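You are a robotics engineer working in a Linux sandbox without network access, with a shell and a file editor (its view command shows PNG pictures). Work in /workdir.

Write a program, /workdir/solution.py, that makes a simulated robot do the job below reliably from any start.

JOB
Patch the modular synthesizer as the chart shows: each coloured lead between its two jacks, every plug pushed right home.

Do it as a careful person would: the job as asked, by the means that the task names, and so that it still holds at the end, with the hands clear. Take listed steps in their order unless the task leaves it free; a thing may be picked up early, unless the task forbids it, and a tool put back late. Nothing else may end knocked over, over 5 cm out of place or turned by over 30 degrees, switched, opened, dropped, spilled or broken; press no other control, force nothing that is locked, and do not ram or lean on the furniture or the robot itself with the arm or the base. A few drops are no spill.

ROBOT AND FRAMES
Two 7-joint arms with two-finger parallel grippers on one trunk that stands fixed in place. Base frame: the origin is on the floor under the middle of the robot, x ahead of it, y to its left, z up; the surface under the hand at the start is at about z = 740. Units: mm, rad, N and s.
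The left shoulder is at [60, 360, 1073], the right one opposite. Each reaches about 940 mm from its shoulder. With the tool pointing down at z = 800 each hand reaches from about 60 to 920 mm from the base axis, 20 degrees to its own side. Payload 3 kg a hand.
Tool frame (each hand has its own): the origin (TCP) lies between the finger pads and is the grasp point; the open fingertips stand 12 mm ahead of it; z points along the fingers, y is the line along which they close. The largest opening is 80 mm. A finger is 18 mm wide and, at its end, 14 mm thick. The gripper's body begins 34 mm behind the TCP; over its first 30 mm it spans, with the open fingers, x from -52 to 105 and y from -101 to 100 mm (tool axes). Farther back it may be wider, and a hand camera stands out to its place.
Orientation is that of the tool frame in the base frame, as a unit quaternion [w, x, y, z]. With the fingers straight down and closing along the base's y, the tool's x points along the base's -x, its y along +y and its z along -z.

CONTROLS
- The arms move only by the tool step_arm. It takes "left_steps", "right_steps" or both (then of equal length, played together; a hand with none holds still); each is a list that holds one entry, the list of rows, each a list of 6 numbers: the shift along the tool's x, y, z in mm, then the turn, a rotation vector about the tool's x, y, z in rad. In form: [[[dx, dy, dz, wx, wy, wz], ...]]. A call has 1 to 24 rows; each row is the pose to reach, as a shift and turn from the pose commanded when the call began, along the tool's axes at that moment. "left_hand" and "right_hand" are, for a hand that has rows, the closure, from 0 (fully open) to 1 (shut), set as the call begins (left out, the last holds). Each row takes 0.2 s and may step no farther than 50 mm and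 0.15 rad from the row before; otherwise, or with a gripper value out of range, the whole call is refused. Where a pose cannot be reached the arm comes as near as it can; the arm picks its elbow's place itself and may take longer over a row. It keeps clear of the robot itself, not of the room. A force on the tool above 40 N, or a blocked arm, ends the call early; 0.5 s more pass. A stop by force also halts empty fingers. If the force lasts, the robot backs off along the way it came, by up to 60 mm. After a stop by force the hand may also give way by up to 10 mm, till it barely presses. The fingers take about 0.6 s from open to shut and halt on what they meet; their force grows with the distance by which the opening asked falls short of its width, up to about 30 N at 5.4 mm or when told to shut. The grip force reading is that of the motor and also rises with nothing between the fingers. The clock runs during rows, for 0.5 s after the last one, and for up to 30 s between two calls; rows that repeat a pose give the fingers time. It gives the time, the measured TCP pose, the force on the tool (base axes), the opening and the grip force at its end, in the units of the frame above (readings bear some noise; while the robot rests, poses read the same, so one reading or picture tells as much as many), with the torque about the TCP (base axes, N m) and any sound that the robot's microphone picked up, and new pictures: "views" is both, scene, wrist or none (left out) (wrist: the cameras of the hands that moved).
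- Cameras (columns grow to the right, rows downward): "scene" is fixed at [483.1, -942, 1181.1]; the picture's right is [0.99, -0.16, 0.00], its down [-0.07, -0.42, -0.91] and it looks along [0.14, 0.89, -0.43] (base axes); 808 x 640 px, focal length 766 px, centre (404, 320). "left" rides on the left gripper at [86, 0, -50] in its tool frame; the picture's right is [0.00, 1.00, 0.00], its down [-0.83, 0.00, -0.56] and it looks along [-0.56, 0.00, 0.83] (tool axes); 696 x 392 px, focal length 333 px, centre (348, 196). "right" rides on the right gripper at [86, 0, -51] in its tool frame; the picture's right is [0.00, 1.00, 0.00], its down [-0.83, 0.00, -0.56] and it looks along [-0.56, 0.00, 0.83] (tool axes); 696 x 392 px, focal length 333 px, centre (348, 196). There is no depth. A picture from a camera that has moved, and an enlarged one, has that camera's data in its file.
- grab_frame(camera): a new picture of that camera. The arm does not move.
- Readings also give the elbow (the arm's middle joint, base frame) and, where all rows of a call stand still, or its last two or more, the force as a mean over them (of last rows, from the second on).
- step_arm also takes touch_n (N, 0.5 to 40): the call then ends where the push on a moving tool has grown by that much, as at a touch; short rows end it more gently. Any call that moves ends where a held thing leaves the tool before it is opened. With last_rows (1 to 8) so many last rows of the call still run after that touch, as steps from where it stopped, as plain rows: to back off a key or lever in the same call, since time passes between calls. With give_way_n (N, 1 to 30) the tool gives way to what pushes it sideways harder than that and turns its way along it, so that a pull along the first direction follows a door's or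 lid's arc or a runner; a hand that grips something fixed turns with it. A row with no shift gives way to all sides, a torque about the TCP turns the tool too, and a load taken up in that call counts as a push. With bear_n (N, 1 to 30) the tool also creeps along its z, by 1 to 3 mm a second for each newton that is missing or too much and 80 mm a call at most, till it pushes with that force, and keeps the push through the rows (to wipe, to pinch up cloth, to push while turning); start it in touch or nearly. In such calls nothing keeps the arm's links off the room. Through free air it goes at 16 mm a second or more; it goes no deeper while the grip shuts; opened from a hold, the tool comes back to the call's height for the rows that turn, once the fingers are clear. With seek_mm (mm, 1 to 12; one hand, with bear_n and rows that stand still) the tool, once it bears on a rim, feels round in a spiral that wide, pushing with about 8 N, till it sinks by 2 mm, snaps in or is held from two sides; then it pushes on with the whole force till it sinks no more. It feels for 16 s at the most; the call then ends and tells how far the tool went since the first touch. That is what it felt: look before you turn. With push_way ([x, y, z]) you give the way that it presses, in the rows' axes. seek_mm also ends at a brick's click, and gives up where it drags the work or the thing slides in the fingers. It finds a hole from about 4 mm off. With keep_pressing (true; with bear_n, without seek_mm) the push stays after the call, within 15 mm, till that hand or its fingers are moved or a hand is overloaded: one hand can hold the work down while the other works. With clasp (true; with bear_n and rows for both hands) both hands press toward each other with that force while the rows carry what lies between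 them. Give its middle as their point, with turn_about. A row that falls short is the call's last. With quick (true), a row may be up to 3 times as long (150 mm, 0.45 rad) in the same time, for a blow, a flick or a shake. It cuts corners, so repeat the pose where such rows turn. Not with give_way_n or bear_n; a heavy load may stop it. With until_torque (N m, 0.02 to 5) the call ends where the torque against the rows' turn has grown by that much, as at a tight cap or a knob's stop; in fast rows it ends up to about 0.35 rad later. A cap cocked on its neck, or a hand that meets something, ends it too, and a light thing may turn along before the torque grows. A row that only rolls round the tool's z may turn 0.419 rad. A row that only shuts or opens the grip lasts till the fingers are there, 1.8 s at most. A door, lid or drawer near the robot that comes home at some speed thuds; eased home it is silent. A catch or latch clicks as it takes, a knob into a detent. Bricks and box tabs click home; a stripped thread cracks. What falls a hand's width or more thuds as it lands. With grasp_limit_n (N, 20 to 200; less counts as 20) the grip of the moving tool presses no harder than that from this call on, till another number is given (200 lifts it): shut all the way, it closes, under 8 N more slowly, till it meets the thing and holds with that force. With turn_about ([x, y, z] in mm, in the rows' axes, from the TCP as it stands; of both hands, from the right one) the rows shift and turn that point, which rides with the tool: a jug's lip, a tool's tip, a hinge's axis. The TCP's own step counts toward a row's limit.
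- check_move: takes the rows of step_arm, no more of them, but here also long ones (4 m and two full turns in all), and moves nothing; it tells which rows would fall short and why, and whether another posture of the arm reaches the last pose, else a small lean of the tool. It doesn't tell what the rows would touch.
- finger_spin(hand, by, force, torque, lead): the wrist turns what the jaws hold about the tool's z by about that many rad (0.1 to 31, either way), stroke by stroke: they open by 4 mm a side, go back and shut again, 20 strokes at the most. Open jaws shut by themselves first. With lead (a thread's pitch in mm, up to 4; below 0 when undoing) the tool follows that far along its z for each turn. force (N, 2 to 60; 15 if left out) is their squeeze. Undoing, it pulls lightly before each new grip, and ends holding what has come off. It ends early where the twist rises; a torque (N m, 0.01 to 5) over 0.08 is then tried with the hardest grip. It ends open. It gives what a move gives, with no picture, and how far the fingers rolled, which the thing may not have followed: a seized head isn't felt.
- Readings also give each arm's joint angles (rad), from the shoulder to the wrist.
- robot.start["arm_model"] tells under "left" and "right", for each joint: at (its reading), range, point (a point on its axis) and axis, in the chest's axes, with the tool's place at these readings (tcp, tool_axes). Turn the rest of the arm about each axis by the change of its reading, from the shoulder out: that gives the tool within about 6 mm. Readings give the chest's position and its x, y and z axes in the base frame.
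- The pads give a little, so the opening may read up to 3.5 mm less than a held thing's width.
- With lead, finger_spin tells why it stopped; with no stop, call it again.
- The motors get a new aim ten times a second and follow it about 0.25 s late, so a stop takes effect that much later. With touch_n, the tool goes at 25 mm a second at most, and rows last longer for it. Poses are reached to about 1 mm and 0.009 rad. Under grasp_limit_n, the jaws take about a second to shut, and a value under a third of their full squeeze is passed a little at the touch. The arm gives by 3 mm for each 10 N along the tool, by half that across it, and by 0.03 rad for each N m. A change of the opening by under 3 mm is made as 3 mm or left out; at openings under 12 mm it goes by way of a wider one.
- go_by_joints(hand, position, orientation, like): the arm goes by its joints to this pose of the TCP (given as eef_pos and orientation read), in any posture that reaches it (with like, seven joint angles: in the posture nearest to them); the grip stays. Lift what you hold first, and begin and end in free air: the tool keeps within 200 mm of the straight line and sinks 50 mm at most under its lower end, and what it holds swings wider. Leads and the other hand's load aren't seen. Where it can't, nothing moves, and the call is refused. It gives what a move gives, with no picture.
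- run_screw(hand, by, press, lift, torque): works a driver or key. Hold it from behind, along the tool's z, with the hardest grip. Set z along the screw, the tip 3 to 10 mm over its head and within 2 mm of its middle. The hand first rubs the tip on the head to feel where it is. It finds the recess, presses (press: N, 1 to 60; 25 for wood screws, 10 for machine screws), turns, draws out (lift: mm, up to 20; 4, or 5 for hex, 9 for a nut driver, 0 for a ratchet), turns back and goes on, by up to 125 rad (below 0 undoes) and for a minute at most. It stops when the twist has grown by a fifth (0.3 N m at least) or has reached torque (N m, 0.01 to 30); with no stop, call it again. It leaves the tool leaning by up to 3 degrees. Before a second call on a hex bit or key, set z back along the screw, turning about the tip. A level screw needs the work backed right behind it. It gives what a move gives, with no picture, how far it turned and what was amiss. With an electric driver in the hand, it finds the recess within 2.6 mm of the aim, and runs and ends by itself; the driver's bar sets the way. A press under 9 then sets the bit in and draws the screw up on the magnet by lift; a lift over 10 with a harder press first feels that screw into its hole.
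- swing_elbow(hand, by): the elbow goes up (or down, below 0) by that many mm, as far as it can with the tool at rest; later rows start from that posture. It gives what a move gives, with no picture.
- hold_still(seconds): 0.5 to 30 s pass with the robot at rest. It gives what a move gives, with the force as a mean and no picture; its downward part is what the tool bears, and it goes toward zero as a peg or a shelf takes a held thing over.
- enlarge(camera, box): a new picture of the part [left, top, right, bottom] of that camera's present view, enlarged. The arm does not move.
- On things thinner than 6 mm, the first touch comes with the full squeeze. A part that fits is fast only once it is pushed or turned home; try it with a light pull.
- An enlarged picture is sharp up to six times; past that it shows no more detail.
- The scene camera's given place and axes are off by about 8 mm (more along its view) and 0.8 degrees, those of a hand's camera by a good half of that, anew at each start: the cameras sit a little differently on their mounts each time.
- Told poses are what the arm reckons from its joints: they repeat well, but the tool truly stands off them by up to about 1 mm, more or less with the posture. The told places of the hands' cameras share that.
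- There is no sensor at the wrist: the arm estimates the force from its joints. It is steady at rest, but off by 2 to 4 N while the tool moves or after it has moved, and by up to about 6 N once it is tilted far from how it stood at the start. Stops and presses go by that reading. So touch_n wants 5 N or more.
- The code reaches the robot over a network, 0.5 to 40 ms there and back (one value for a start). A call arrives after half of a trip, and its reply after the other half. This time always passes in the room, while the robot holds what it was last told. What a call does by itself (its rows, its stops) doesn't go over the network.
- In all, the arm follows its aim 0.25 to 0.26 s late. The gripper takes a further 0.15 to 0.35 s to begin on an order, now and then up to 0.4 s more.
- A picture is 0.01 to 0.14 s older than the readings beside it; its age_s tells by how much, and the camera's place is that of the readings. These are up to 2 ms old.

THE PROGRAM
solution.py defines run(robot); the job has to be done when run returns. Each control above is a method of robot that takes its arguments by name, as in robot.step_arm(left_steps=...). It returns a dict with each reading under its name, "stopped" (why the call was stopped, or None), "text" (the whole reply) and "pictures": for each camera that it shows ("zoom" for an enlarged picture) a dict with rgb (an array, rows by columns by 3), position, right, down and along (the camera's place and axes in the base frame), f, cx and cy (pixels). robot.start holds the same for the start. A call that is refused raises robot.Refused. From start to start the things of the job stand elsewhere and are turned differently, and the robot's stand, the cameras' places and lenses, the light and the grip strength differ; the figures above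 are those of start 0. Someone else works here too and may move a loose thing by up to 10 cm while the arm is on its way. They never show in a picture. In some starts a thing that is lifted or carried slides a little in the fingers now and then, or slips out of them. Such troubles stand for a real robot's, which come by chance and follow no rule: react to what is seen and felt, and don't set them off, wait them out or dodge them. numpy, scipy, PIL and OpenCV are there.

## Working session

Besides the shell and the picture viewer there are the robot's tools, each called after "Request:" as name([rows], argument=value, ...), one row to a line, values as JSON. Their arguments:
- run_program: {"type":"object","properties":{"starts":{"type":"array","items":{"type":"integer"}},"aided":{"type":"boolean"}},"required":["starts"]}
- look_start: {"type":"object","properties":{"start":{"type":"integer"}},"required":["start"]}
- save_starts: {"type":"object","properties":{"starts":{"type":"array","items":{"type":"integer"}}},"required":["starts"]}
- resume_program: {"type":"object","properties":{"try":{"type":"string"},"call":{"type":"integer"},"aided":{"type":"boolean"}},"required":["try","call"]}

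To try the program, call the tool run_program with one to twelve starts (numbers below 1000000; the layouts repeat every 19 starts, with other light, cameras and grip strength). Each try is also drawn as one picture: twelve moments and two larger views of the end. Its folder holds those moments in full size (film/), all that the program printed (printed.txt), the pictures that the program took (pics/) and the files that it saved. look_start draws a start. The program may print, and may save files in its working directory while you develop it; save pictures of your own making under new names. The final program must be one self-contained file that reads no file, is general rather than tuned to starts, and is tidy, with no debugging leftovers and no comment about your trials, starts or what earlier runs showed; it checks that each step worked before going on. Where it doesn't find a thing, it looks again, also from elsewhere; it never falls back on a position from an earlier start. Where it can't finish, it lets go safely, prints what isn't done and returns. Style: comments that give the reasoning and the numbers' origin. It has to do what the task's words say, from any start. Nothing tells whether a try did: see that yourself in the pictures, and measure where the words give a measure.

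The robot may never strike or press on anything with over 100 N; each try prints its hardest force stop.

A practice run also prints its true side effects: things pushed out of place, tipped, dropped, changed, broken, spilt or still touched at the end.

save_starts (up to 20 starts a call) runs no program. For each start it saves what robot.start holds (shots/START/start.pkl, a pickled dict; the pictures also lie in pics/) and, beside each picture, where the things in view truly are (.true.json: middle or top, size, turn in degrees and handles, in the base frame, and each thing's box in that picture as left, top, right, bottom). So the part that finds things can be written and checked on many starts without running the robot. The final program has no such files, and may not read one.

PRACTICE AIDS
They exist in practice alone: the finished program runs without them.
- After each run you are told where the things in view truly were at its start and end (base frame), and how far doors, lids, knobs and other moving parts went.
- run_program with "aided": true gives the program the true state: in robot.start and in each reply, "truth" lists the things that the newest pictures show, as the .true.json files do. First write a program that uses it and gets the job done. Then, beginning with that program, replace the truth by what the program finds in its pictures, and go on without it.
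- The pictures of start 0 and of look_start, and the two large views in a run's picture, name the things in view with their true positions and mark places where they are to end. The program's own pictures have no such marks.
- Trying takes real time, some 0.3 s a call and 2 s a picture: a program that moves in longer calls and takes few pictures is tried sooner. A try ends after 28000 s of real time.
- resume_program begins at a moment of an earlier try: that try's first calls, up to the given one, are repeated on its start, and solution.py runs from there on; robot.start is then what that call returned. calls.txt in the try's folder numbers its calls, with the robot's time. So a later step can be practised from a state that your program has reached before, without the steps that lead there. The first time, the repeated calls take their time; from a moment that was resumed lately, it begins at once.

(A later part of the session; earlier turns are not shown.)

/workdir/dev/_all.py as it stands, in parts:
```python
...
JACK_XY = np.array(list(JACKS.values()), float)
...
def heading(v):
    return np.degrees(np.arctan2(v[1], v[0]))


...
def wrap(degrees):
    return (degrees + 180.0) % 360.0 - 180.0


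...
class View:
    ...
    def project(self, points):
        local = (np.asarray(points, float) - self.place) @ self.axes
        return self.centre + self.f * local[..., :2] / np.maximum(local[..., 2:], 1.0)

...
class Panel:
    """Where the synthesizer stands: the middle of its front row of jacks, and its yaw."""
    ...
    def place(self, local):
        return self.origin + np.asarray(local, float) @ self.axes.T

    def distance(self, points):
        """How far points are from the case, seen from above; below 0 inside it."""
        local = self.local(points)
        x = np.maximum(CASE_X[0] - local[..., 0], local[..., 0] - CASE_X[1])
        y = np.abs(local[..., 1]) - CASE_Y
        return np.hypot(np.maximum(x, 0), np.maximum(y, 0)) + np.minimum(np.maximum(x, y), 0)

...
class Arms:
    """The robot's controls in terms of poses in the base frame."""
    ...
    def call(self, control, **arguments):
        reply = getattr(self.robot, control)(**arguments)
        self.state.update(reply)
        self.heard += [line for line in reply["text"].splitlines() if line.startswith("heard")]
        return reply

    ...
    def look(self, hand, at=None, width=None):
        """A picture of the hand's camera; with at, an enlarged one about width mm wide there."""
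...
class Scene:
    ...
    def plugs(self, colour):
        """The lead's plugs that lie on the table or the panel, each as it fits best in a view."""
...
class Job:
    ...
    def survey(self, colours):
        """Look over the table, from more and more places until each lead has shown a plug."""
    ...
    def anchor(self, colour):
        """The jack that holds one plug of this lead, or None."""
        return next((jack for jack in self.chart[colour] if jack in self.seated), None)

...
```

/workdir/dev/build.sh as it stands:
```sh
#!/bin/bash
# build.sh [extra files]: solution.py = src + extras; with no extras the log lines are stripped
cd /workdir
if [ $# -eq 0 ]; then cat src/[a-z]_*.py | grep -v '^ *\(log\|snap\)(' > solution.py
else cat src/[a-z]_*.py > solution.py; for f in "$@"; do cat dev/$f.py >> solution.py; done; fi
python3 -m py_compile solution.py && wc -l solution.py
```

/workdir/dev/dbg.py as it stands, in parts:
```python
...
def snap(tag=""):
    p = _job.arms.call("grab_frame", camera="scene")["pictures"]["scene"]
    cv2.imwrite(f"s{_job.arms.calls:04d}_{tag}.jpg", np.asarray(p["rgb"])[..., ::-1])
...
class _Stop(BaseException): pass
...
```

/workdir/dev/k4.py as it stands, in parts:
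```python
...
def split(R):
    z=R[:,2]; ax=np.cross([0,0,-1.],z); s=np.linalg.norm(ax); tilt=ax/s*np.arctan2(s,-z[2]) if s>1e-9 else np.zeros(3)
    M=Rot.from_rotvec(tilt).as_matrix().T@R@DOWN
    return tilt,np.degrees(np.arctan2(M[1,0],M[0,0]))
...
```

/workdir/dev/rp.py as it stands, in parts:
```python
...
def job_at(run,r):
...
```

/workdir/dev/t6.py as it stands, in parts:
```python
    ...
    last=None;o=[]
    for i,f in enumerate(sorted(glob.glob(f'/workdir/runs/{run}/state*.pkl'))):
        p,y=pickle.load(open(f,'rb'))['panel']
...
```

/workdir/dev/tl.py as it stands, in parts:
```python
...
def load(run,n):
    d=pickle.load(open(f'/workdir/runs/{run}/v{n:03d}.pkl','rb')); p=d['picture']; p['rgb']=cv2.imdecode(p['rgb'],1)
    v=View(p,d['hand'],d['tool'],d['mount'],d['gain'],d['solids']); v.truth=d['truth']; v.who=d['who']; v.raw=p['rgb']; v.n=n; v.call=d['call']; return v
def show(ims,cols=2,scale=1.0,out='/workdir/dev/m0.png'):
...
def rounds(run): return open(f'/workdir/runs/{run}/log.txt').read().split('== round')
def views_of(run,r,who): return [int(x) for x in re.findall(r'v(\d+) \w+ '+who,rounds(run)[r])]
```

View /workdir/runs/038_start32/film.png

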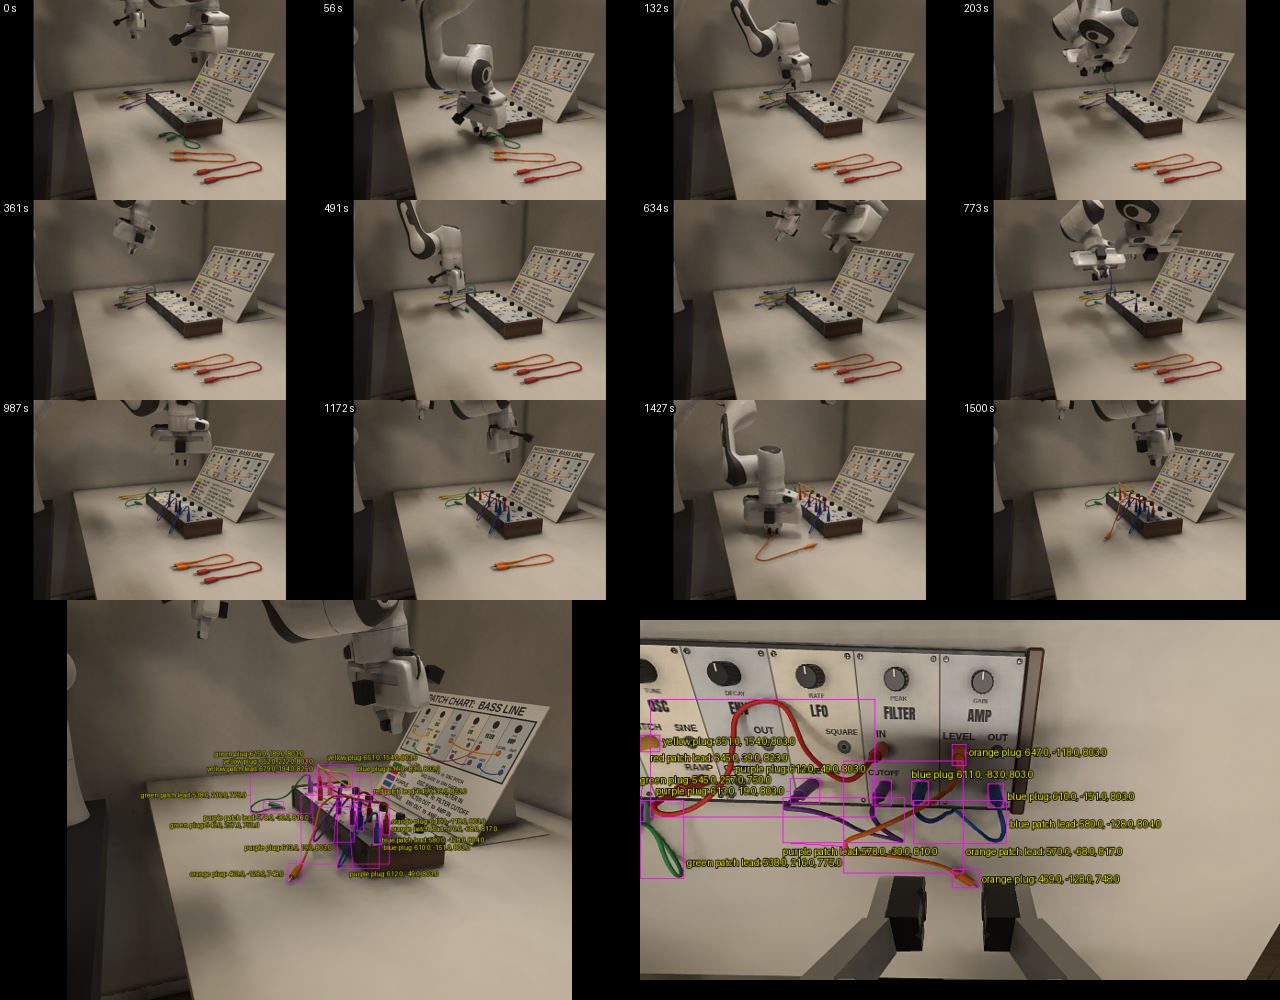

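```bash
cd /workdir/dev; cat > t27.py <<'E'
from tl import *
import sys
ims=[]
for a in sys.argv[1:]:
    run,r=a.split(':'); run=f'038_start{run}' if '_' not in run else run
    vs=[load(run,n) for n in views_of(run,int(r),'survey')]
    st=sorted(glob.glob(f'/workdir/runs/{run}/state*.pkl'))[int(r)-1]; panel=Panel(*pickle.load(open(st,'rb'))['panel'])
    m=re.search(r'ROUND (\w+) anchor (\w+)',rounds(run)[int(r)]); y=JACK_XY[int(m[2]),1] if m[2]!='None' else 0
    pt=panel.place([-90,y,-50])
    for v in vs[:2]:
        u=v.project(pt).astype(int); im=np.pad(np.clip(v.rgb,0,255).astype(np.uint8),((300,300),(300,300),(0,0)))
        u=np.clip(u,[-150,-150],[840,540])+300
        im=cv2.resize(im[u[1]-105:u[1]+105,u[0]-115:u[0]+115],None,fx=1.5,fy=1.5,interpolation=cv2.INTER_CUBIC); cv2.putText(im,f'{a} {v.hand}',(4,14),0,.5,(255,255,0),1,cv2.LINE_AA); ims.append(im)
show(ims,4)
E
python3 t27.py 32:2 32:3 32:7 45:2 37:2 37:7 57:2 57:3
```

```text
(no output)
```

View /workdir/dev/m0.png

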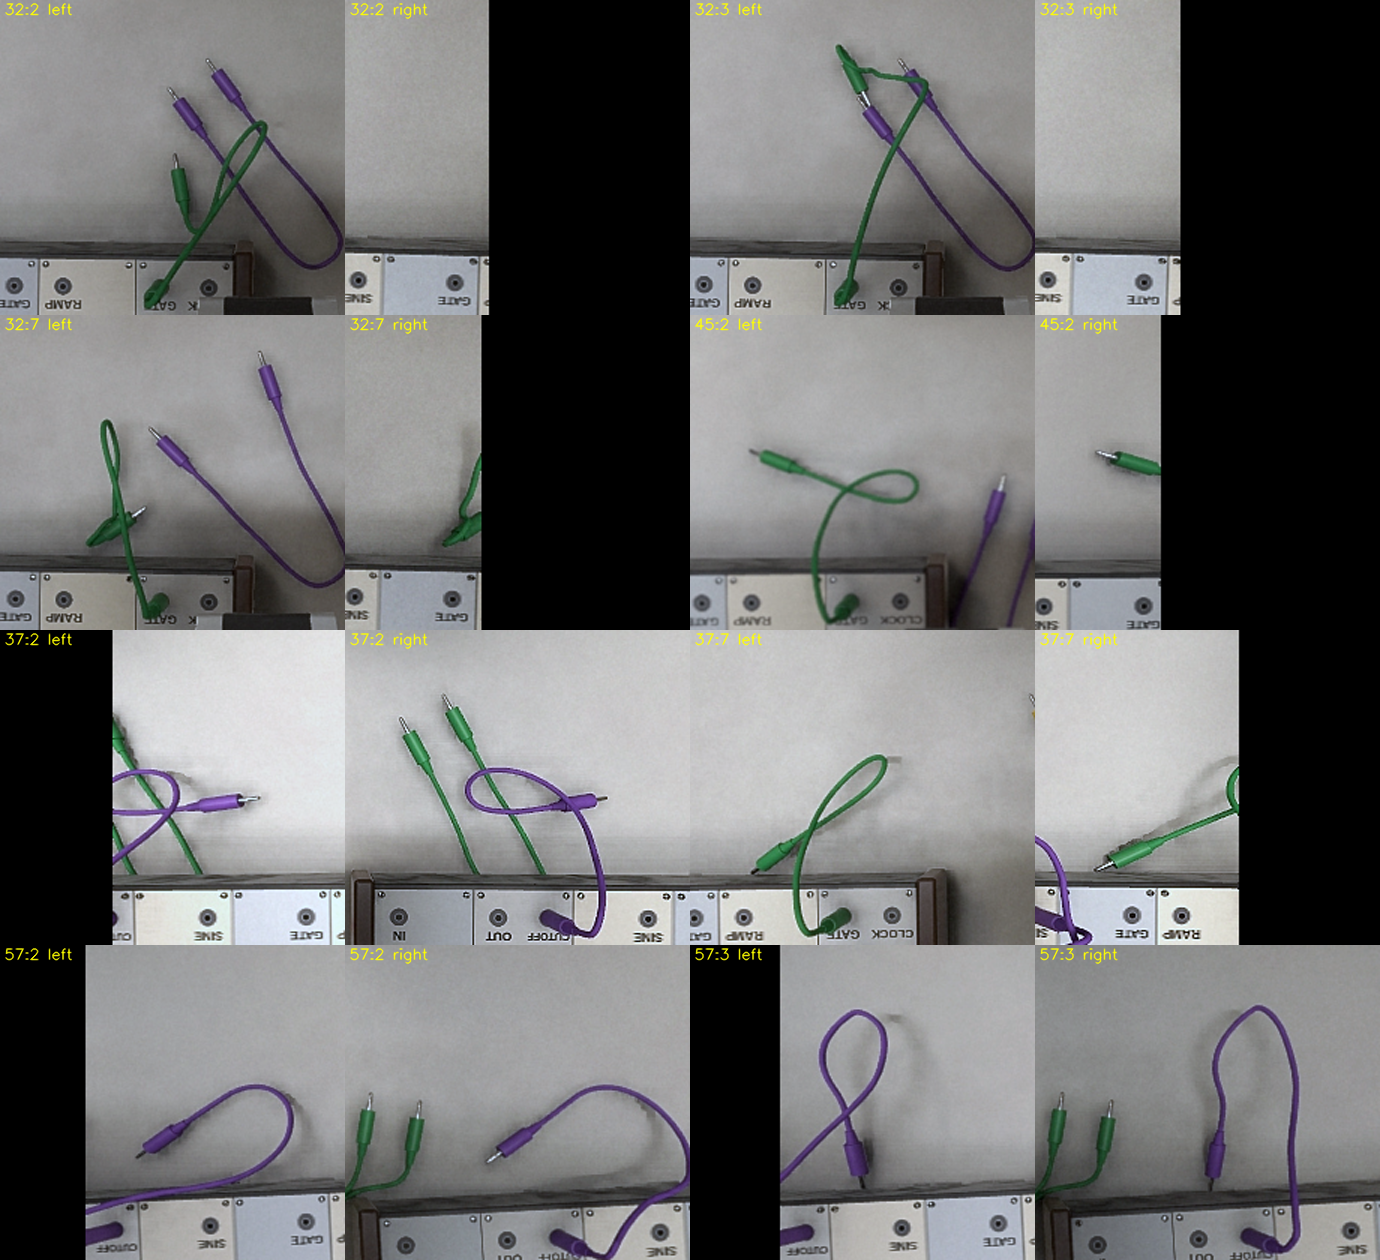

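```bash
cd /workdir/dev; grep -l "trail" t*.py; head -5 land020.txt; for f in $(grep -l "trail" t*.py); do echo "--- $f"; cat $f; done | head -90
```

```text
t17.py
start1 r2 gre1 L start 230@6 -> 194@6 way -12 gap 157 ok
start1 r4 blu15 R start 260@6 -> 219@-7 way -22 gap 178 ok
start1 r6 red5 L start 240@16 -> 201@16 way -12 gap 162 ok
start1 r9 pur8 L start 240@6 -> 188@22 way 41 gap 146 ok
start1 r11 yel3 R start 290@26 -> 188@30 way 70 gap 107 ok
--- t17.py
from tl import *
from rp import job_at
for run in sys.argv[1:]:
    R=rounds(run); out=[]
    for r in range(2,len(R)):
        m=re.search(r'ROUND (\w+) anchor (\d+) jack (\w+)',R[r])
        if not m or 'trail' not in R[r-1] or 'TROUBLE' in R[r-1]: continue
        J=job_at(run,r)[0]; c=m.group(1); a=int(m.group(2))
        ps=J.scene.plugs(c)
        tr=re.findall(r'trail (\w) p=\[([^\]]*)\]',R[r-1]); st=np.array(tr[-3][1].split(),float)-J.panel.jacks[a]
        s=f'{run[4:]} r{r} {c[:3]}{a} {tr[0][0]} start {np.hypot(*st[:2]):.0f}@{wrap(heading(st)-180):.0f} -> '
        if ps:
            d=ps[0].front-J.panel.jacks[a]; s+=f'{np.hypot(*d[:2]):.0f}@{wrap(heading(d)-180):.0f} way {wrap(heading(ps[0].way)-180):.0f} gap {J.panel.distance(ps[0].middle):.0f}'
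        else: s+='none'
        s+=' '+('ok' if m.group(3)!='None' else 'UNPLUG' if 'None None' in R[r] else 'DRAG')
        print(s,flush=True)
```

```bash
cd /workdir/dev; cat rp.py; cat > t28.py <<'E'
from tl import *
from rp import job_at
rows=[]
for run in sys.argv[1:]:
    R=rounds(run)
    for r in range(2,len(R)):
        m=re.search(r'ROUND (\w+) anchor (\d+) jack (\w+)',R[r])
        if not m or 'trail' not in R[r-1] or 'TROUBLE' in R[r-1]: continue
        J=job_at(run,r)[0]; c=m.group(1); a=int(m.group(2))
        ps=J.scene.plugs(c)
        tr=re.findall(r'trail (\w) p=\[([^\]]*)\]',R[r-1]); st=np.array(tr[-3][1].split(),float)-J.panel.jacks[a]
        g=re.search(r"ROUND \w+ anchor (\w+) jack \w+ (?:\('\w+', array\(\[([^]]*)\]\))?.*pinned (\w+)",R[r-1])
        curl=9
        if g[2]:
            J0=job_at(run,r-1)[0]; p0=J0.scene.plugs(c); gp=np.array(g[2].split(','),float)
            if p0: curl=J0.scene.curl(c,min(p0,key=lambda p:np.linalg.norm(p.front-gp)))
        relaid=any(re.search(f'ROUND {c} ',R[k]) for k in range(1,r-1))
        s=f'{run} r{r} {c[:3]} {a} {tr[0][0]} px {J.panel.origin[0]:.0f} curl {curl:.0f} pin {g[3][0]} again {int(relaid)} start {np.hypot(*st[:2]):.0f} {wrap(heading(st)-180):.0f} -> '
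        if ps:
            d=ps[0].front-J.panel.jacks[a]; s+=f'{np.hypot(*d[:2]):.0f} {wrap(heading(d)-180):.0f} way {wrap(heading(ps[0].way)-180):.0f} gap {J.panel.distance(ps[0].middle):.0f}'
        else: s+='0 0 way 0 gap 0'
        s+=' '+('ok' if m.group(3)!='None' else 'UNPLUG' if 'None None' in R[r] else 'DRAG')+(' TROUBLE' if 'TROUBLE' in R[r] else '')
        print(s,flush=True)
E
time python3 t28.py $(ls ../runs | grep "^038") > land038.txt; cat land038.txt | awk '$14<=0 || 1' | sort -k7,7n | cut -c10-
```

```text
"""replay the planner on recorded rounds: python3 rp.py run [rounds]"""
from tl import *
import _all
_all.log=lambda *a:None
class R:
    Refused=Exception
    def __init__(s,n): s.start=pickle.load(open(f'/workdir/shots/{n%19}/start.pkl','rb'))
def job_at(run,r):
    n=int(run.split('start')[1]); job=Job(R(n)); txt=rounds(run)[r]
    c=int(re.search(r'after call (\d+)',txt)[1]); st=pickle.load(open(f'/workdir/runs/{run}/state{c:04d}.pkl','rb'))
    job.panel=Panel(*st['panel']); job.plan=st['plan']; job.chart=st['chart']; job.seated=st['seated']; job.tries=st['tries']; job.arms.wall=st['wall'] if st['wall']<1e4 else 560
    job.freed={c for c in job.chart if job.anchor(c) is not None}|set(st.get('freed',()))
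    vs=[load(run,k) for k in views_of(run,r,'survey')]
    if not vs: return None,None
    job.panel=track_panel(vs[:2],job.panel,job.plan)
    job.scene=Scene(vs,job.panel,[c for c in job.chart if job.anchor(c) is not None])
    return job,txt
if __name__=='__main__':
    run=sys.argv[1]
    for r in [int(a) for a in sys.argv[2:]] or range(1,len(rounds(run))):
        job,txt=job_at(run,r)
        if not job: continue
        t=time.time(); cols=job.left_to_do(); cols=[c for c in cols if job.anchor(c) is not None][:1] or cols
        c,g,j=job.choose(cols)
        old=re.search(r'ROUND (.*)',txt); old=re.sub(r'array|[(),\'\[\]]|\.\d+','',old[1]) if old else ''
        new=f"{c} j{j} "+(f"{g.hand[0]} {g.point[:2].round()} h{heading(g.way):.0f} sk{g.skew} back{g.back} cost{job.grasp_cost(c,g):.1f}" if g else '-')
        print(run[4:],r,new,'| old',re.sub(' +',' ',old)[:60],f'{time.time()-t:.1f}s')
57 r17 red 5 L px 570 curl 1 pin F again 0 start 220 21 -> 213 17 way -12 gap 176 ok
57 r19 ora 7 L px 570 curl 1 pin F again 0 start 291 31 -> 192 20 way -29 gap 121 ok
57 r21 yel 3 R px 570 curl 1 pin F again 1 start 240 15 -> 229 -8 way -59 gap 151 ok
30 r23 gre 6 L px 588 curl -1 pin F again 1 start 226 -39 -> 271 -93 way 4 gap 105 ok TROUBLE
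37 r15 blu 15 R px 594 curl -1 pin F again 0 start 251 -8 -> 204 -8 way 9 gap 165 ok
37 r17 red 5 L px 594 curl 1 pin F again 0 start 250 8 -> 228 0 way -18 gap 191 ok
37 r19 yel 3 R px 594 curl -1 pin T again 0 start 220 -18 -> 189 -16 way 19 gap 109 ok
37 r2 pur 11 R px 594 curl -1 pin T again 0 start 250 -8 -> 96 -33 way -82 gap 54 DRAG TROUBLE
37 r22 ora 13 R px 594 curl -1 pin F again 1 start 279 -8 -> 187 6 way 39 gap 116 ok
37 r7 gre 1 L px 594 curl 1 pin T again 0 start 250 8 -> 83 66 way 113 gap 14 DRAG TROUBLE
57 r11 gre 1 L px 600 curl -1 pin T again 0 start 280 -29 -> 184 -21 way 30 gap 134 ok
57 r13 blu 15 R px 600 curl -1 pin F again 0 start 260 -5 -> 223 -3 way -4 gap 185 ok
57 r2 pur 11 R px 600 curl -1 pin T again 0 start 258 -7 -> 58 21 way 124 gap 38 DRAG
30 r16 pur 11 R px 604 curl -1 pin F again 1 start 250 -27 -> 175 -16 way 2 gap 138 ok
30 r18 yel 3 R px 604 curl -1 pin F again 0 start 289 -27 -> 180 -19 way 13 gap 109 ok
32 r16 pur 11 R px 613 curl 1 pin F again 0 start 289 31 -> 182 -2 way -19 gap 145 ok
32 r18 blu 15 R px 613 curl 1 pin F again 0 start 280 31 -> 202 14 way 3 gap 159 ok
32 r2 gre 1 L px 613 curl 1 pin T again 0 start 280 17 -> 82 -3 way 10 gap 45 ok TROUBLE
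32 r20 red 5 L px 613 curl 1 pin F again 0 start 270 7 -> 176 -5 way -40 gap 141 ok
32 r22 yel 3 R px 613 curl -1 pin F again 0 start 290 1 -> 182 8 way 32 gap 109 ok
32 r7 gre 1 L px 613 curl 9 pin F again 1 start 290 47 -> 63 26 way -56 gap 24 ok TROUBLE
45 r13 pur 11 R px 616 curl -1 pin T again 0 start 277 -8 -> 175 -3 way 36 gap 140 ok
45 r15 blu 15 R px 616 curl 1 pin F again 0 start 240 34 -> 197 22 way 42 gap 154 ok
45 r17 red 5 L px 616 curl 1 pin F again 0 start 269 10 -> 174 -0 way -40 gap 140 ok
45 r20 yel 2 L px 616 curl 1 pin F again 1 start 290 20 -> 189 3 way -36 gap 119 ok
45 r23 ora 13 R px 616 curl -1 pin F again 1 start 290 34 -> 197 42 way 77 gap 100 ok
45 r11 gre 1 L px 622 curl 9 pin F again 1 start 270 8 -> 139 35 way 59 gap 84 ok
45 r2 gre 1 L px 622 curl 1 pin T again 0 start 270 8 -> 129 37 way 69 gap 75 DRAG TROUBLE
30 r7 red 5 L px 640 curl 1 pin F again 0 start 290 -8 -> 188 -17 way -11 gap 151 ok
47 r11 yel 2 L px 651 curl 1 pin F again 1 start 289 3 -> 194 -3 way -34 gap 123 ok
47 r14 ora 13 R px 651 curl -1 pin F again 1 start 290 -33 -> 201 -24 way 0 gap 117 ok
47 r2 gre 1 L px 651 curl 1 pin T again 0 start 288 5 -> 201 2 way -18 gap 163 ok
47 r4 pur 11 R px 651 curl -1 pin T again 0 start 290 -13 -> 205 -8 way -10 gap 168 ok
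47 r6 blu 15 R px 651 curl -1 pin F again 0 start 290 -13 -> 203 -10 way 13 gap 166 ok
47 r8 red 5 L px 651 curl 1 pin F again 0 start 290 3 -> 195 -4 way -29 gap 159 ok
50 r12 yel 3 R px 674 curl -1 pin F again 0 start 290 -8 -> 180 -3 way 37 gap 109 ok
50 r14 ora 7 L px 674 curl 1 pin F again 0 start 290 8 -> 192 2 way -45 gap 122 ok
50 r2 gre 1 L px 674 curl 1 pin T again 0 start 290 8 -> 166 7 way 19 gap 129 ok
50 r4 pur 11 R px 674 curl -1 pin T again 0 start 289 -8 -> 151 2 way 53 gap 119 ok
50 r6 red 5 L px 674 curl 1 pin F again 0 start 290 8 -> 196 1 way -19 gap 160 ok
50 r9 blu 15 R px 674 curl -1 pin F again 1 start 291 -8 -> 148 59 way 94 gap 99 DRAG
55 r10 ora 7 L px 676 curl 1 pin F again 0 start 270 25 -> 189 16 way -34 gap 121 ok
55 r12 yel 3 R px 676 curl 1 pin F again 0 start 200 49 -> 194 38 way 59 gap 111 ok
55 r4 pur 11 R px 676 curl -1 pin T again 0 start 284 3 -> 182 6 way 42 gap 142 ok
55 r6 blu 15 R px 676 curl -1 pin F again 0 start 291 -11 -> 196 -2 way 30 gap 148 ok
55 r8 red 5 L px 676 curl 1 pin F again 0 start 290 25 -> 188 23 way -10 gap 152 ok
49 r12 pur 11 R px 677 curl -1 pin F again 1 start 290 -12 -> 186 2 way 22 gap 149 ok
49 r14 yel 3 R px 677 curl -1 pin F again 0 start 290 8 -> 173 18 way 43 gap 92 ok
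49 r17 gre 1 L px 677 curl 1 pin F again 1 start 290 -16 -> 97 11 way 67 gap 65 DRAG
49 r9 ora 7 L px 677 curl 1 pin T again 0 start 286 -5 -> 187 -4 way -43 gap 117 ok
40 r11 ora 7 L px 681 curl 1 pin F again 1 start 290 7 -> 195 0 way -53 gap 127 ok
40 r14 yel 2 L px 681 curl 1 pin F again 1 start 290 7 -> 182 -0 way -43 gap 112 ok
40 r2 gre 1 L px 681 curl 1 pin T again 0 start 290 27 -> 187 21 way -5 gap 137 ok
40 r4 pur 11 R px 681 curl -1 pin T again 0 start 290 -9 -> 140 4 way 59 gap 109 ok
40 r6 blu 15 R px 681 curl -1 pin F again 0 start 290 -9 -> 192 -4 way 24 gap 156 ok
40 r8 red 5 L px 681 curl 1 pin F again 0 start 290 7 -> 185 2 way -33 gap 149 ok
49 r4 blu 15 R px 681 curl -1 pin F again 0 start 290 -11 -> 191 -4 way 22 gap 156 ok
49 r7 red 5 L px 681 curl 1 pin F again 0 start 290 5 -> 200 -4 way 1 gap 163 ok
30 r2 blu 15 R px 682 curl -1 pin F again 0 start 290 -11 -> 193 -5 way 20 gap 157 ok
55 r2 gre 1 L px 688 curl 1 pin T again 0 start 289 21 -> 187 16 way -14 gap 151 ok
52 r12 ora 7 L px 689 curl 1 pin F again 1 start 290 -13 -> 159 -22 way -71 gap 85 DRAG
52 r15 yel 3 R px 689 curl 1 pin F again 0 start 290 31 -> 173 -41 way -67 gap 68 ok
52 r2 pur 11 R px 689 curl -1 pin F again 0 start 290 -9 -> 185 -2 way 24 gap 150 ok
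52 r4 gre 1 L px 689 curl 1 pin F again 0 start 289 7 -> 184 0 way -29 gap 149 ok
52 r6 blu 15 R px 689 curl -1 pin F again 0 start 290 -29 -> 197 -21 way 12 gap 149 ok
52 r8 red 5 L px 689 curl 1 pin F again 0 start 290 7 -> 195 1 way -28 gap 159 ok
67 r10 pur 11 R px 737 curl -1 pin F again 1 start 290 8 -> 172 15 way 44 gap 130 ok
67 r12 ora 13 R px 737 curl -1 pin F again 1 start 290 -12 -> 187 0 way 31 gap 116 ok
67 r14 yel 2 L px 737 curl 1 pin F again 0 start 291 4 -> 185 1 way -30 gap 113 ok
67 r2 gre 1 L px 737 curl 1 pin T again 0 start 289 14 -> 183 7 way -30 gap 144 ok
67 r4 blu 15 R px 737 curl -1 pin F again 0 start 290 -12 -> 188 -10 way 22 gap 151 ok
67 r6 red 5 L px 737 curl 1 pin F again 0 start 290 4 -> 130 -7 way -45 gap 96 ok
real	6m15.936s
user	6m9.934s
sys	0m2.127s
```

```bash
cd /workdir/dev; cat > x9.py <<'E'
MAX_ROUNDS = 2
_go = Arms.go
def _spy_go(self, hand, *a, **k):
    r = _go(self, hand, *a, **k)
    if traceback.extract_stack()[-2].name == "trail":
        if k.get("speed") == 150:
            self.call("hold_still", seconds=1.0)
        self.look(hand); snap("trail")
    return r
_spy_go.__name__ = "go"
Arms.go = _spy_go
_adv2 = Job.advance
def _adv3(self, colours):
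    if getattr(self, "rounds", 0) >= 1 and self.seated:
        pickle.dump(dict(panel=(self.panel.origin, self.panel.yaw)), open("final.pkl", "wb"))
        c = self.colour; self.survey([c]); a = self.anchor(c)
        for p in self.scene.plugs(c):
            d = p.front - self.panel.jacks[a]
            print("LAND", c, a, round(np.hypot(*d[:2])), round(wrap(heading(d) - 180)), "way", round(wrap(heading(p.way) - 180)))
        raise _Stop()
    return _adv2(self, colours)
Job.advance = _adv3
E
cd ..; dev/build.sh dbg x9
```

```text
2031 solution.py
```

Request:
run_program(starts=[37,57,45,32,50,40])

```text
start 37: the program ran to its end; ended at 164 s after 102 calls; force stops 1, the hardest at 40 N; side effects: none; picture: runs/039_start37/film.png
truly, at the start (base frame, mm): blue patch lead middle [741.0, 386.0, 743.0]; blue plug middle [655.0, 438.0, 746.0], turned 69.0 degrees; blue plug middle [642.0, 403.0, 746.0], turned 69.0 degrees; yellow patch lead middle [532.0, 341.0, 743.0]; yellow plug middle [436.0, 311.0, 746.0], turned 118.0 degrees; yellow plug middle [454.0, 277.0, 746.0], turned 118.0 degrees; purple patch lead middle [587.0, 101.0, 743.0]; purple plug middle [513.0, 168.0, 746.0], turned 59.0 degrees; purple plug middle [493.0, 136.0, 746.0], turned 59.0 degrees; green patch lead middle [548.0, -124.0, 743.0]; green plug middle [452.0, -154.0, 746.0], turned 119.0 degrees; green plug middle [470.0, -187.0, 746.0], turned 119.0 degrees; orange patch lead middle [586.0, -335.0, 743.0]; orange plug middle [488.0, -318.0, 746.0], turned 90.0 degrees; orange plug middle [488.0, -356.0, 746.0], turned 90.0 degrees; red patch lead middle [669.0, -417.0, 743.0]
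truly, at the end (base frame, mm): blue patch lead middle [741.0, 386.0, 743.0]; blue plug middle [655.0, 438.0, 746.0], turned 69.0 degrees; blue plug middle [642.0, 403.0, 746.0], turned 69.0 degrees; yellow patch lead middle [532.0, 341.0, 743.0]; yellow plug middle [436.0, 311.0, 746.0], turned 118.0 degrees; yellow plug middle [454.0, 277.0, 746.0], turned 118.0 degrees; purple patch lead middle [532.0, -104.0, 782.0]; purple plug middle [512.0, -63.0, 748.0], turned 15.0 degrees; purple plug middle [594.0, -104.0, 804.0], turned -103.0 degrees; green patch lead middle [548.0, -124.0, 743.0]; green plug middle [452.0, -154.0, 746.0], turned 119.0 degrees; green plug middle [470.0, -187.0, 746.0], turned 119.0 degrees; orange patch lead middle [586.0, -335.0, 743.0]; orange plug middle [488.0, -318.0, 746.0], turned 90.0 degrees; orange plug middle [488.0, -356.0, 746.0], turned 90.0 degrees; red patch lead middle [669.0, -417.0, 743.0]
LAND purple 11 97 -31 way -79
seated 1

start 57: the program ran to its end; ended at 156 s after 99 calls; force stops 0; side effects: none; picture: runs/039_start57/film.png
truly, at the start (base frame, mm): blue patch lead middle [555.0, 276.0, 743.0]; blue plug middle [475.0, 323.0, 746.0], turned 56.0 degrees; blue plug middle [453.0, 292.0, 746.0], turned 56.0 degrees; yellow patch lead middle [615.0, 225.0, 743.0]; yellow plug middle [517.0, 248.0, 746.0], turned 88.0 degrees; yellow plug middle [516.0, 210.0, 746.0], turned 88.0 degrees; purple patch lead middle [606.0, 121.0, 743.0]; purple plug middle [515.0, 162.0, 746.0], turned 76.0 degrees; purple plug middle [506.0, 125.0, 746.0], turned 76.0 degrees; green patch lead middle [605.0, -246.0, 743.0]; green plug middle [536.0, -174.0, 746.0], turned 81.0 degrees; green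 plug middle [530.0, -212.0, 746.0], turned 81.0 degrees; orange patch lead middle [600.0, -383.0, 743.0]; orange plug middle [510.0, -340.0, 746.0], turned 75.0 degrees; orange plug middle [500.0, -376.0, 746.0], turned 75.0 degrees; red patch lead middle [693.0, -442.0, 743.0]
truly, at the end (base frame, mm): blue patch lead middle [555.0, 276.0, 743.0]; blue plug middle [475.0, 323.0, 746.0], turned 56.0 degrees; blue plug middle [453.0, 292.0, 746.0], turned 56.0 degrees; yellow patch lead middle [615.0, 226.0, 742.0]; yellow plug middle [517.0, 248.0, 746.0], turned 88.0 degrees; yellow plug middle [517.0, 219.0, 746.0], turned 76.0 degrees; purple patch lead middle [557.0, -30.0, 783.0]; purple plug middle [543.0, -95.0, 746.0], turned -150.0 degrees; purple plug middle [608.0, -88.0, 803.0], turned -101.0 degrees; green patch lead middle [605.0, -246.0, 743.0]; green plug middle [536.0, -174.0, 746.0], turned 80.0 degrees; green plug middle [530.0, -212.0, 746.0], turned 81.0 degrees; orange patch lead middle [600.0, -383.0, 743.0]; orange plug middle [510.0, -340.0, 746.0], turned 75.0 degrees; orange plug middle [500.0, -376.0, 746.0], turned 75.0 degrees; red patch lead middle [693.0, -442.0, 743.0]
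LAND purple 11 62 16 way 119
seated 1

start 45: the program ran to its end; ended at 156 s after 98 calls; force stops 0; side effects: none; picture: runs/039_start45/film.png
truly, at the start (base frame, mm): blue patch lead middle [705.0, 454.0, 743.0]; blue plug middle [608.0, 479.0, 746.0], turned 86.0 degrees; blue plug middle [605.0, 441.0, 746.0], turned 86.0 degrees; yellow patch lead middle [567.0, 364.0, 743.0]; yellow plug middle [484.0, 419.0, 746.0], turned 67.0 degrees; yellow plug middle [469.0, 384.0, 746.0], turned 67.0 degrees; purple patch lead middle [656.0, 278.0, 743.0]; purple plug middle [568.0, 326.0, 746.0], turned 72.0 degrees; purple plug middle [556.0, 290.0, 746.0], turned 72.0 degrees; green patch lead middle [586.0, -122.0, 743.0]; green plug middle [487.0, -137.0, 746.0], turned 109.0 degrees; green plug middle [500.0, -173.0, 746.0], turned 109.0 degrees; orange patch lead middle [568.0, -339.0, 743.0]; orange plug middle [489.0, -277.0, 746.0], turned 62.0 degrees; orange plug middle [472.0, -311.0, 746.0], turned 62.0 degrees; red patch lead middle [755.0, -337.0, 743.0]
truly, at the end (base frame, mm): blue patch lead middle [705.0, 454.0, 743.0]; blue plug middle [608.0, 479.0, 746.0], turned 86.0 degrees; blue plug middle [605.0, 441.0, 746.0], turned 86.0 degrees; yellow patch lead middle [567.0, 364.0, 743.0]; yellow plug middle [484.0, 419.0, 746.0], turned 67.0 degrees; yellow plug middle [469.0, 384.0, 746.0], turned 67.0 degrees; purple patch lead middle [656.0, 278.0, 743.0]; purple plug middle [568.0, 326.0, 746.0], turned 72.0 degrees; purple plug middle [556.0, 290.0, 746.0], turned 72.0 degrees; green patch lead middle [564.0, 189.0, 783.0]; green plug middle [622.0, 187.0, 804.0], turned -79.0 degrees; green plug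 middle [523.0, 125.0, 748.0], turned 150.0 degrees; orange patch lead middle [565.0, -344.0, 743.0]; orange plug middle [480.0, -294.0, 746.0], turned 68.0 degrees; orange plug middle [472.0, -311.0, 746.0], turned 62.0 degrees; red patch lead middle [755.0, -337.0, 743.0]
truly, parts that move: amplifier gain knob turns from 0 (shut) to 270 (open) degrees: 135 at the start, 135 to 135 on the way, 135 at the end; sequencer tempo knob turns from 0 (shut) to 270 (open) degrees: 135 at the start, 135 to 135 on the way, 135 at the end
LAND green 1 127 35 way 65
seated 1

start 32: the program ran to its end; ended at 161 s after 100 calls; force stops 0; side effects: none; picture: runs/039_start32/film.png
truly, at the start (base frame, mm): blue patch lead middle [647.0, 487.0, 743.0]; blue plug middle [546.0, 480.0, 746.0], turned 105.0 degrees; blue plug middle [556.0, 444.0, 746.0], turned 105.0 degrees; yellow patch lead middle [603.0, 399.0, 743.0]; yellow plug middle [503.0, 403.0, 746.0], turned 98.0 degrees; yellow plug middle [508.0, 366.0, 746.0], turned 98.0 degrees; purple patch lead middle [556.0, 274.0, 743.0]; purple plug middle [466.0, 231.0, 746.0], turned 126.0 degrees; purple plug middle [489.0, 201.0, 746.0], turned 126.0 degrees; green patch lead middle [579.0, -188.0, 743.0]; green plug middle [522.0, -129.0, 746.0], turned 113.0 degrees; green plug middle [537.0, -164.0, 746.0], turned 113.0 degrees; orange patch lead middle [602.0, -316.0, 743.0]; orange plug middle [521.0, -257.0, 746.0], turned 65.0 degrees; orange plug middle [505.0, -292.0, 746.0], turned 65.0 degrees; red patch lead middle [630.0, -397.0, 743.0]
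truly, at the end (base frame, mm): blue patch lead middle [647.0, 487.0, 743.0]; blue plug middle [546.0, 480.0, 746.0], turned 105.0 degrees; blue plug middle [556.0, 444.0, 746.0], turned 105.0 degrees; yellow patch lead middle [603.0, 399.0, 743.0]; yellow plug middle [503.0, 403.0, 746.0], turned 98.0 degrees; yellow plug middle [508.0, 366.0, 746.0], turned 98.0 degrees; purple patch lead middle [556.0, 274.0, 743.0]; purple plug middle [466.0, 231.0, 746.0], turned 126.0 degrees; purple plug middle [489.0, 201.0, 746.0], turned 126.0 degrees; green patch lead middle [537.0, 220.0, 805.0]; green plug middle [615.0, 189.0, 803.0], turned -63.0 degrees; green plug middle [502.0, 185.0, 746.0], turned -93.0 degrees; orange patch lead middle [590.0, -329.0, 743.0]; orange plug middle [492.0, -321.0, 746.0], turned 94.0 degrees; orange plug middle [493.0, -335.0, 746.0], turned 85.0 degrees; red patch lead middle [630.0, -397.0, 743.0]
LAND green 1 125 1 way -2
seated 1

start 50: the program ran to its end; ended at 162 s after 100 calls; force stops 0; side effects: none; picture: runs/039_start50/film.png
truly, at the start (base frame, mm): blue patch lead middle [628.0, 309.0, 743.0]; blue plug middle [567.0, 226.0, 746.0], turned 121.0 degrees; yellow patch lead middle [756.0, 282.0, 743.0]; yellow plug middle [659.0, 306.0, 746.0], turned 87.0 degrees; yellow plug middle [657.0, 269.0, 746.0], turned 87.0 degrees; purple patch lead middle [638.0, 92.0, 743.0]; purple plug middle [558.0, 152.0, 746.0], turned 64.0 degrees; purple plug middle [541.0, 118.0, 746.0], turned 64.0 degrees; green patch lead middle [644.0, -214.0, 791.0]; green plug middle [579.0, -184.0, 746.0], turned 85.0 degrees; green plug middle [576.0, -222.0, 746.0], turned 85.0 degrees; orange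 patch lead middle [722.0, -325.0, 743.0]; orange plug middle [629.0, -363.0, 746.0], turned 123.0 degrees; orange plug middle [650.0, -395.0, 746.0], turned 123.0 degrees; red patch lead middle [653.0, -456.0, 743.0]; red plug middle [558.0, -424.0, 746.0], turned 82.0 degrees
truly, at the end (base frame, mm): blue patch lead middle [628.0, 309.0, 743.0]; blue plug middle [548.0, 259.0, 746.0], turned 121.0 degrees; blue plug middle [567.0, 226.0, 746.0], turned 121.0 degrees; yellow patch lead middle [756.0, 282.0, 743.0]; yellow plug middle [659.0, 306.0, 746.0], turned 87.0 degrees; yellow plug middle [657.0, 269.0, 746.0], turned 87.0 degrees; purple patch lead middle [638.0, 92.0, 743.0]; purple plug middle [558.0, 152.0, 746.0], turned 64.0 degrees; purple plug middle [541.0, 118.0, 746.0], turned 64.0 degrees; green patch lead middle [623.0, 44.0, 785.0]; green plug middle [671.0, 89.0, 804.0], turned -74.0 degrees; green plug middle [516.0, 71.0, 746.0], turned 106.0 degrees; orange patch lead middle [722.0, -325.0, 743.0]; orange plug middle [629.0, -363.0, 746.0], turned 123.0 degrees; orange plug middle [650.0, -395.0, 746.0], turned 123.0 degrees; red patch lead middle [653.0, -456.0, 743.0]
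truly, parts that move: amplifier gain knob turns from 0 (shut) to 270 (open) degrees: 135 at the start, 135 to 135 on the way, 135 at the end; sequencer tempo knob turns from 0 (shut) to 270 (open) degrees: 135 at the start, 135 to 135 on the way, 135 at the end; filter peak knob turns from 0 (shut) to 270 (open) degrees: 135 at the start, 135 to 135 on the way, 135 at the end; oscillator tune knob turns from 0 (shut) to 270 (open) degrees: 135 at the start, 135 to 135 on the way, 135 at the end; envelope decay knob turns from 0 (shut) to 270 (open) degrees: 135 at the start, 135 to 135 on the way, 135 at the end
LAND green 1 169 8 way 16
seated 1

start 40: the program ran to its end; ended at 164 s after 99 calls; force stops 0; side effects: none; picture: runs/039_start40/film.png
truly, at the start (base frame, mm): blue patch lead middle [572.0, 361.0, 743.0]; blue plug middle [506.0, 437.0, 746.0], turned 52.0 degrees; blue plug middle [482.0, 407.0, 746.0], turned 52.0 degrees; yellow patch lead middle [686.0, 349.0, 743.0]; yellow plug middle [594.0, 390.0, 746.0], turned 77.0 degrees; yellow plug middle [586.0, 352.0, 746.0], turned 77.0 degrees; purple patch lead middle [642.0, 119.0, 743.0]; purple plug middle [563.0, 180.0, 746.0], turned 63.0 degrees; purple plug middle [546.0, 146.0, 746.0], turned 63.0 degrees; green patch lead middle [591.0, -169.0, 743.0]; green plug middle [491.0, -170.0, 746.0], turned 101.0 degrees; green plug middle [498.0, -207.0, 746.0], turned 101.0 degrees; orange patch lead middle [595.0, -280.0, 743.0]; orange plug middle [500.0, -311.0, 746.0], turned 119.0 degrees; orange plug middle [518.0, -344.0, 746.0], turned 119.0 degrees; red patch lead middle [752.0, -446.0, 743.0]
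truly, at the end (base frame, mm): blue patch lead middle [572.0, 361.0, 743.0]; blue plug middle [506.0, 437.0, 746.0], turned 52.0 degrees; blue plug middle [482.0, 407.0, 746.0], turned 52.0 degrees; yellow patch lead middle [686.0, 349.0, 743.0]; yellow plug middle [594.0, 390.0, 746.0], turned 77.0 degrees; yellow plug middle [586.0, 352.0, 746.0], turned 77.0 degrees; purple patch lead middle [642.0, 119.0, 743.0]; purple plug middle [563.0, 180.0, 746.0], turned 64.0 degrees; purple plug middle [546.0, 146.0, 746.0], turned 63.0 degrees; green patch lead middle [647.0, 68.0, 803.0]; green plug middle [682.0, 148.0, 804.0], turned -47.0 degrees; green plug middle [524.0, 72.0, 748.0], turned 80.0 degrees; orange patch lead middle [591.0, -287.0, 743.0]; orange plug middle [507.0, -343.0, 746.0], turned 132.0 degrees; orange plug middle [520.0, -350.0, 746.0], turned 120.0 degrees; red patch lead middle [752.0, -446.0, 743.0]
truly, parts that move: oscillator tune knob turns from 0 (shut) to 270 (open) degrees: 135 at the start, 135 to 135 on the way, 135 at the end; sequencer tempo knob turns from 0 (shut) to 270 (open) degrees: 135 at the start, 135 to 135 on the way, 135 at the end
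LAND green 1 186 24 way -1
seated 1
```

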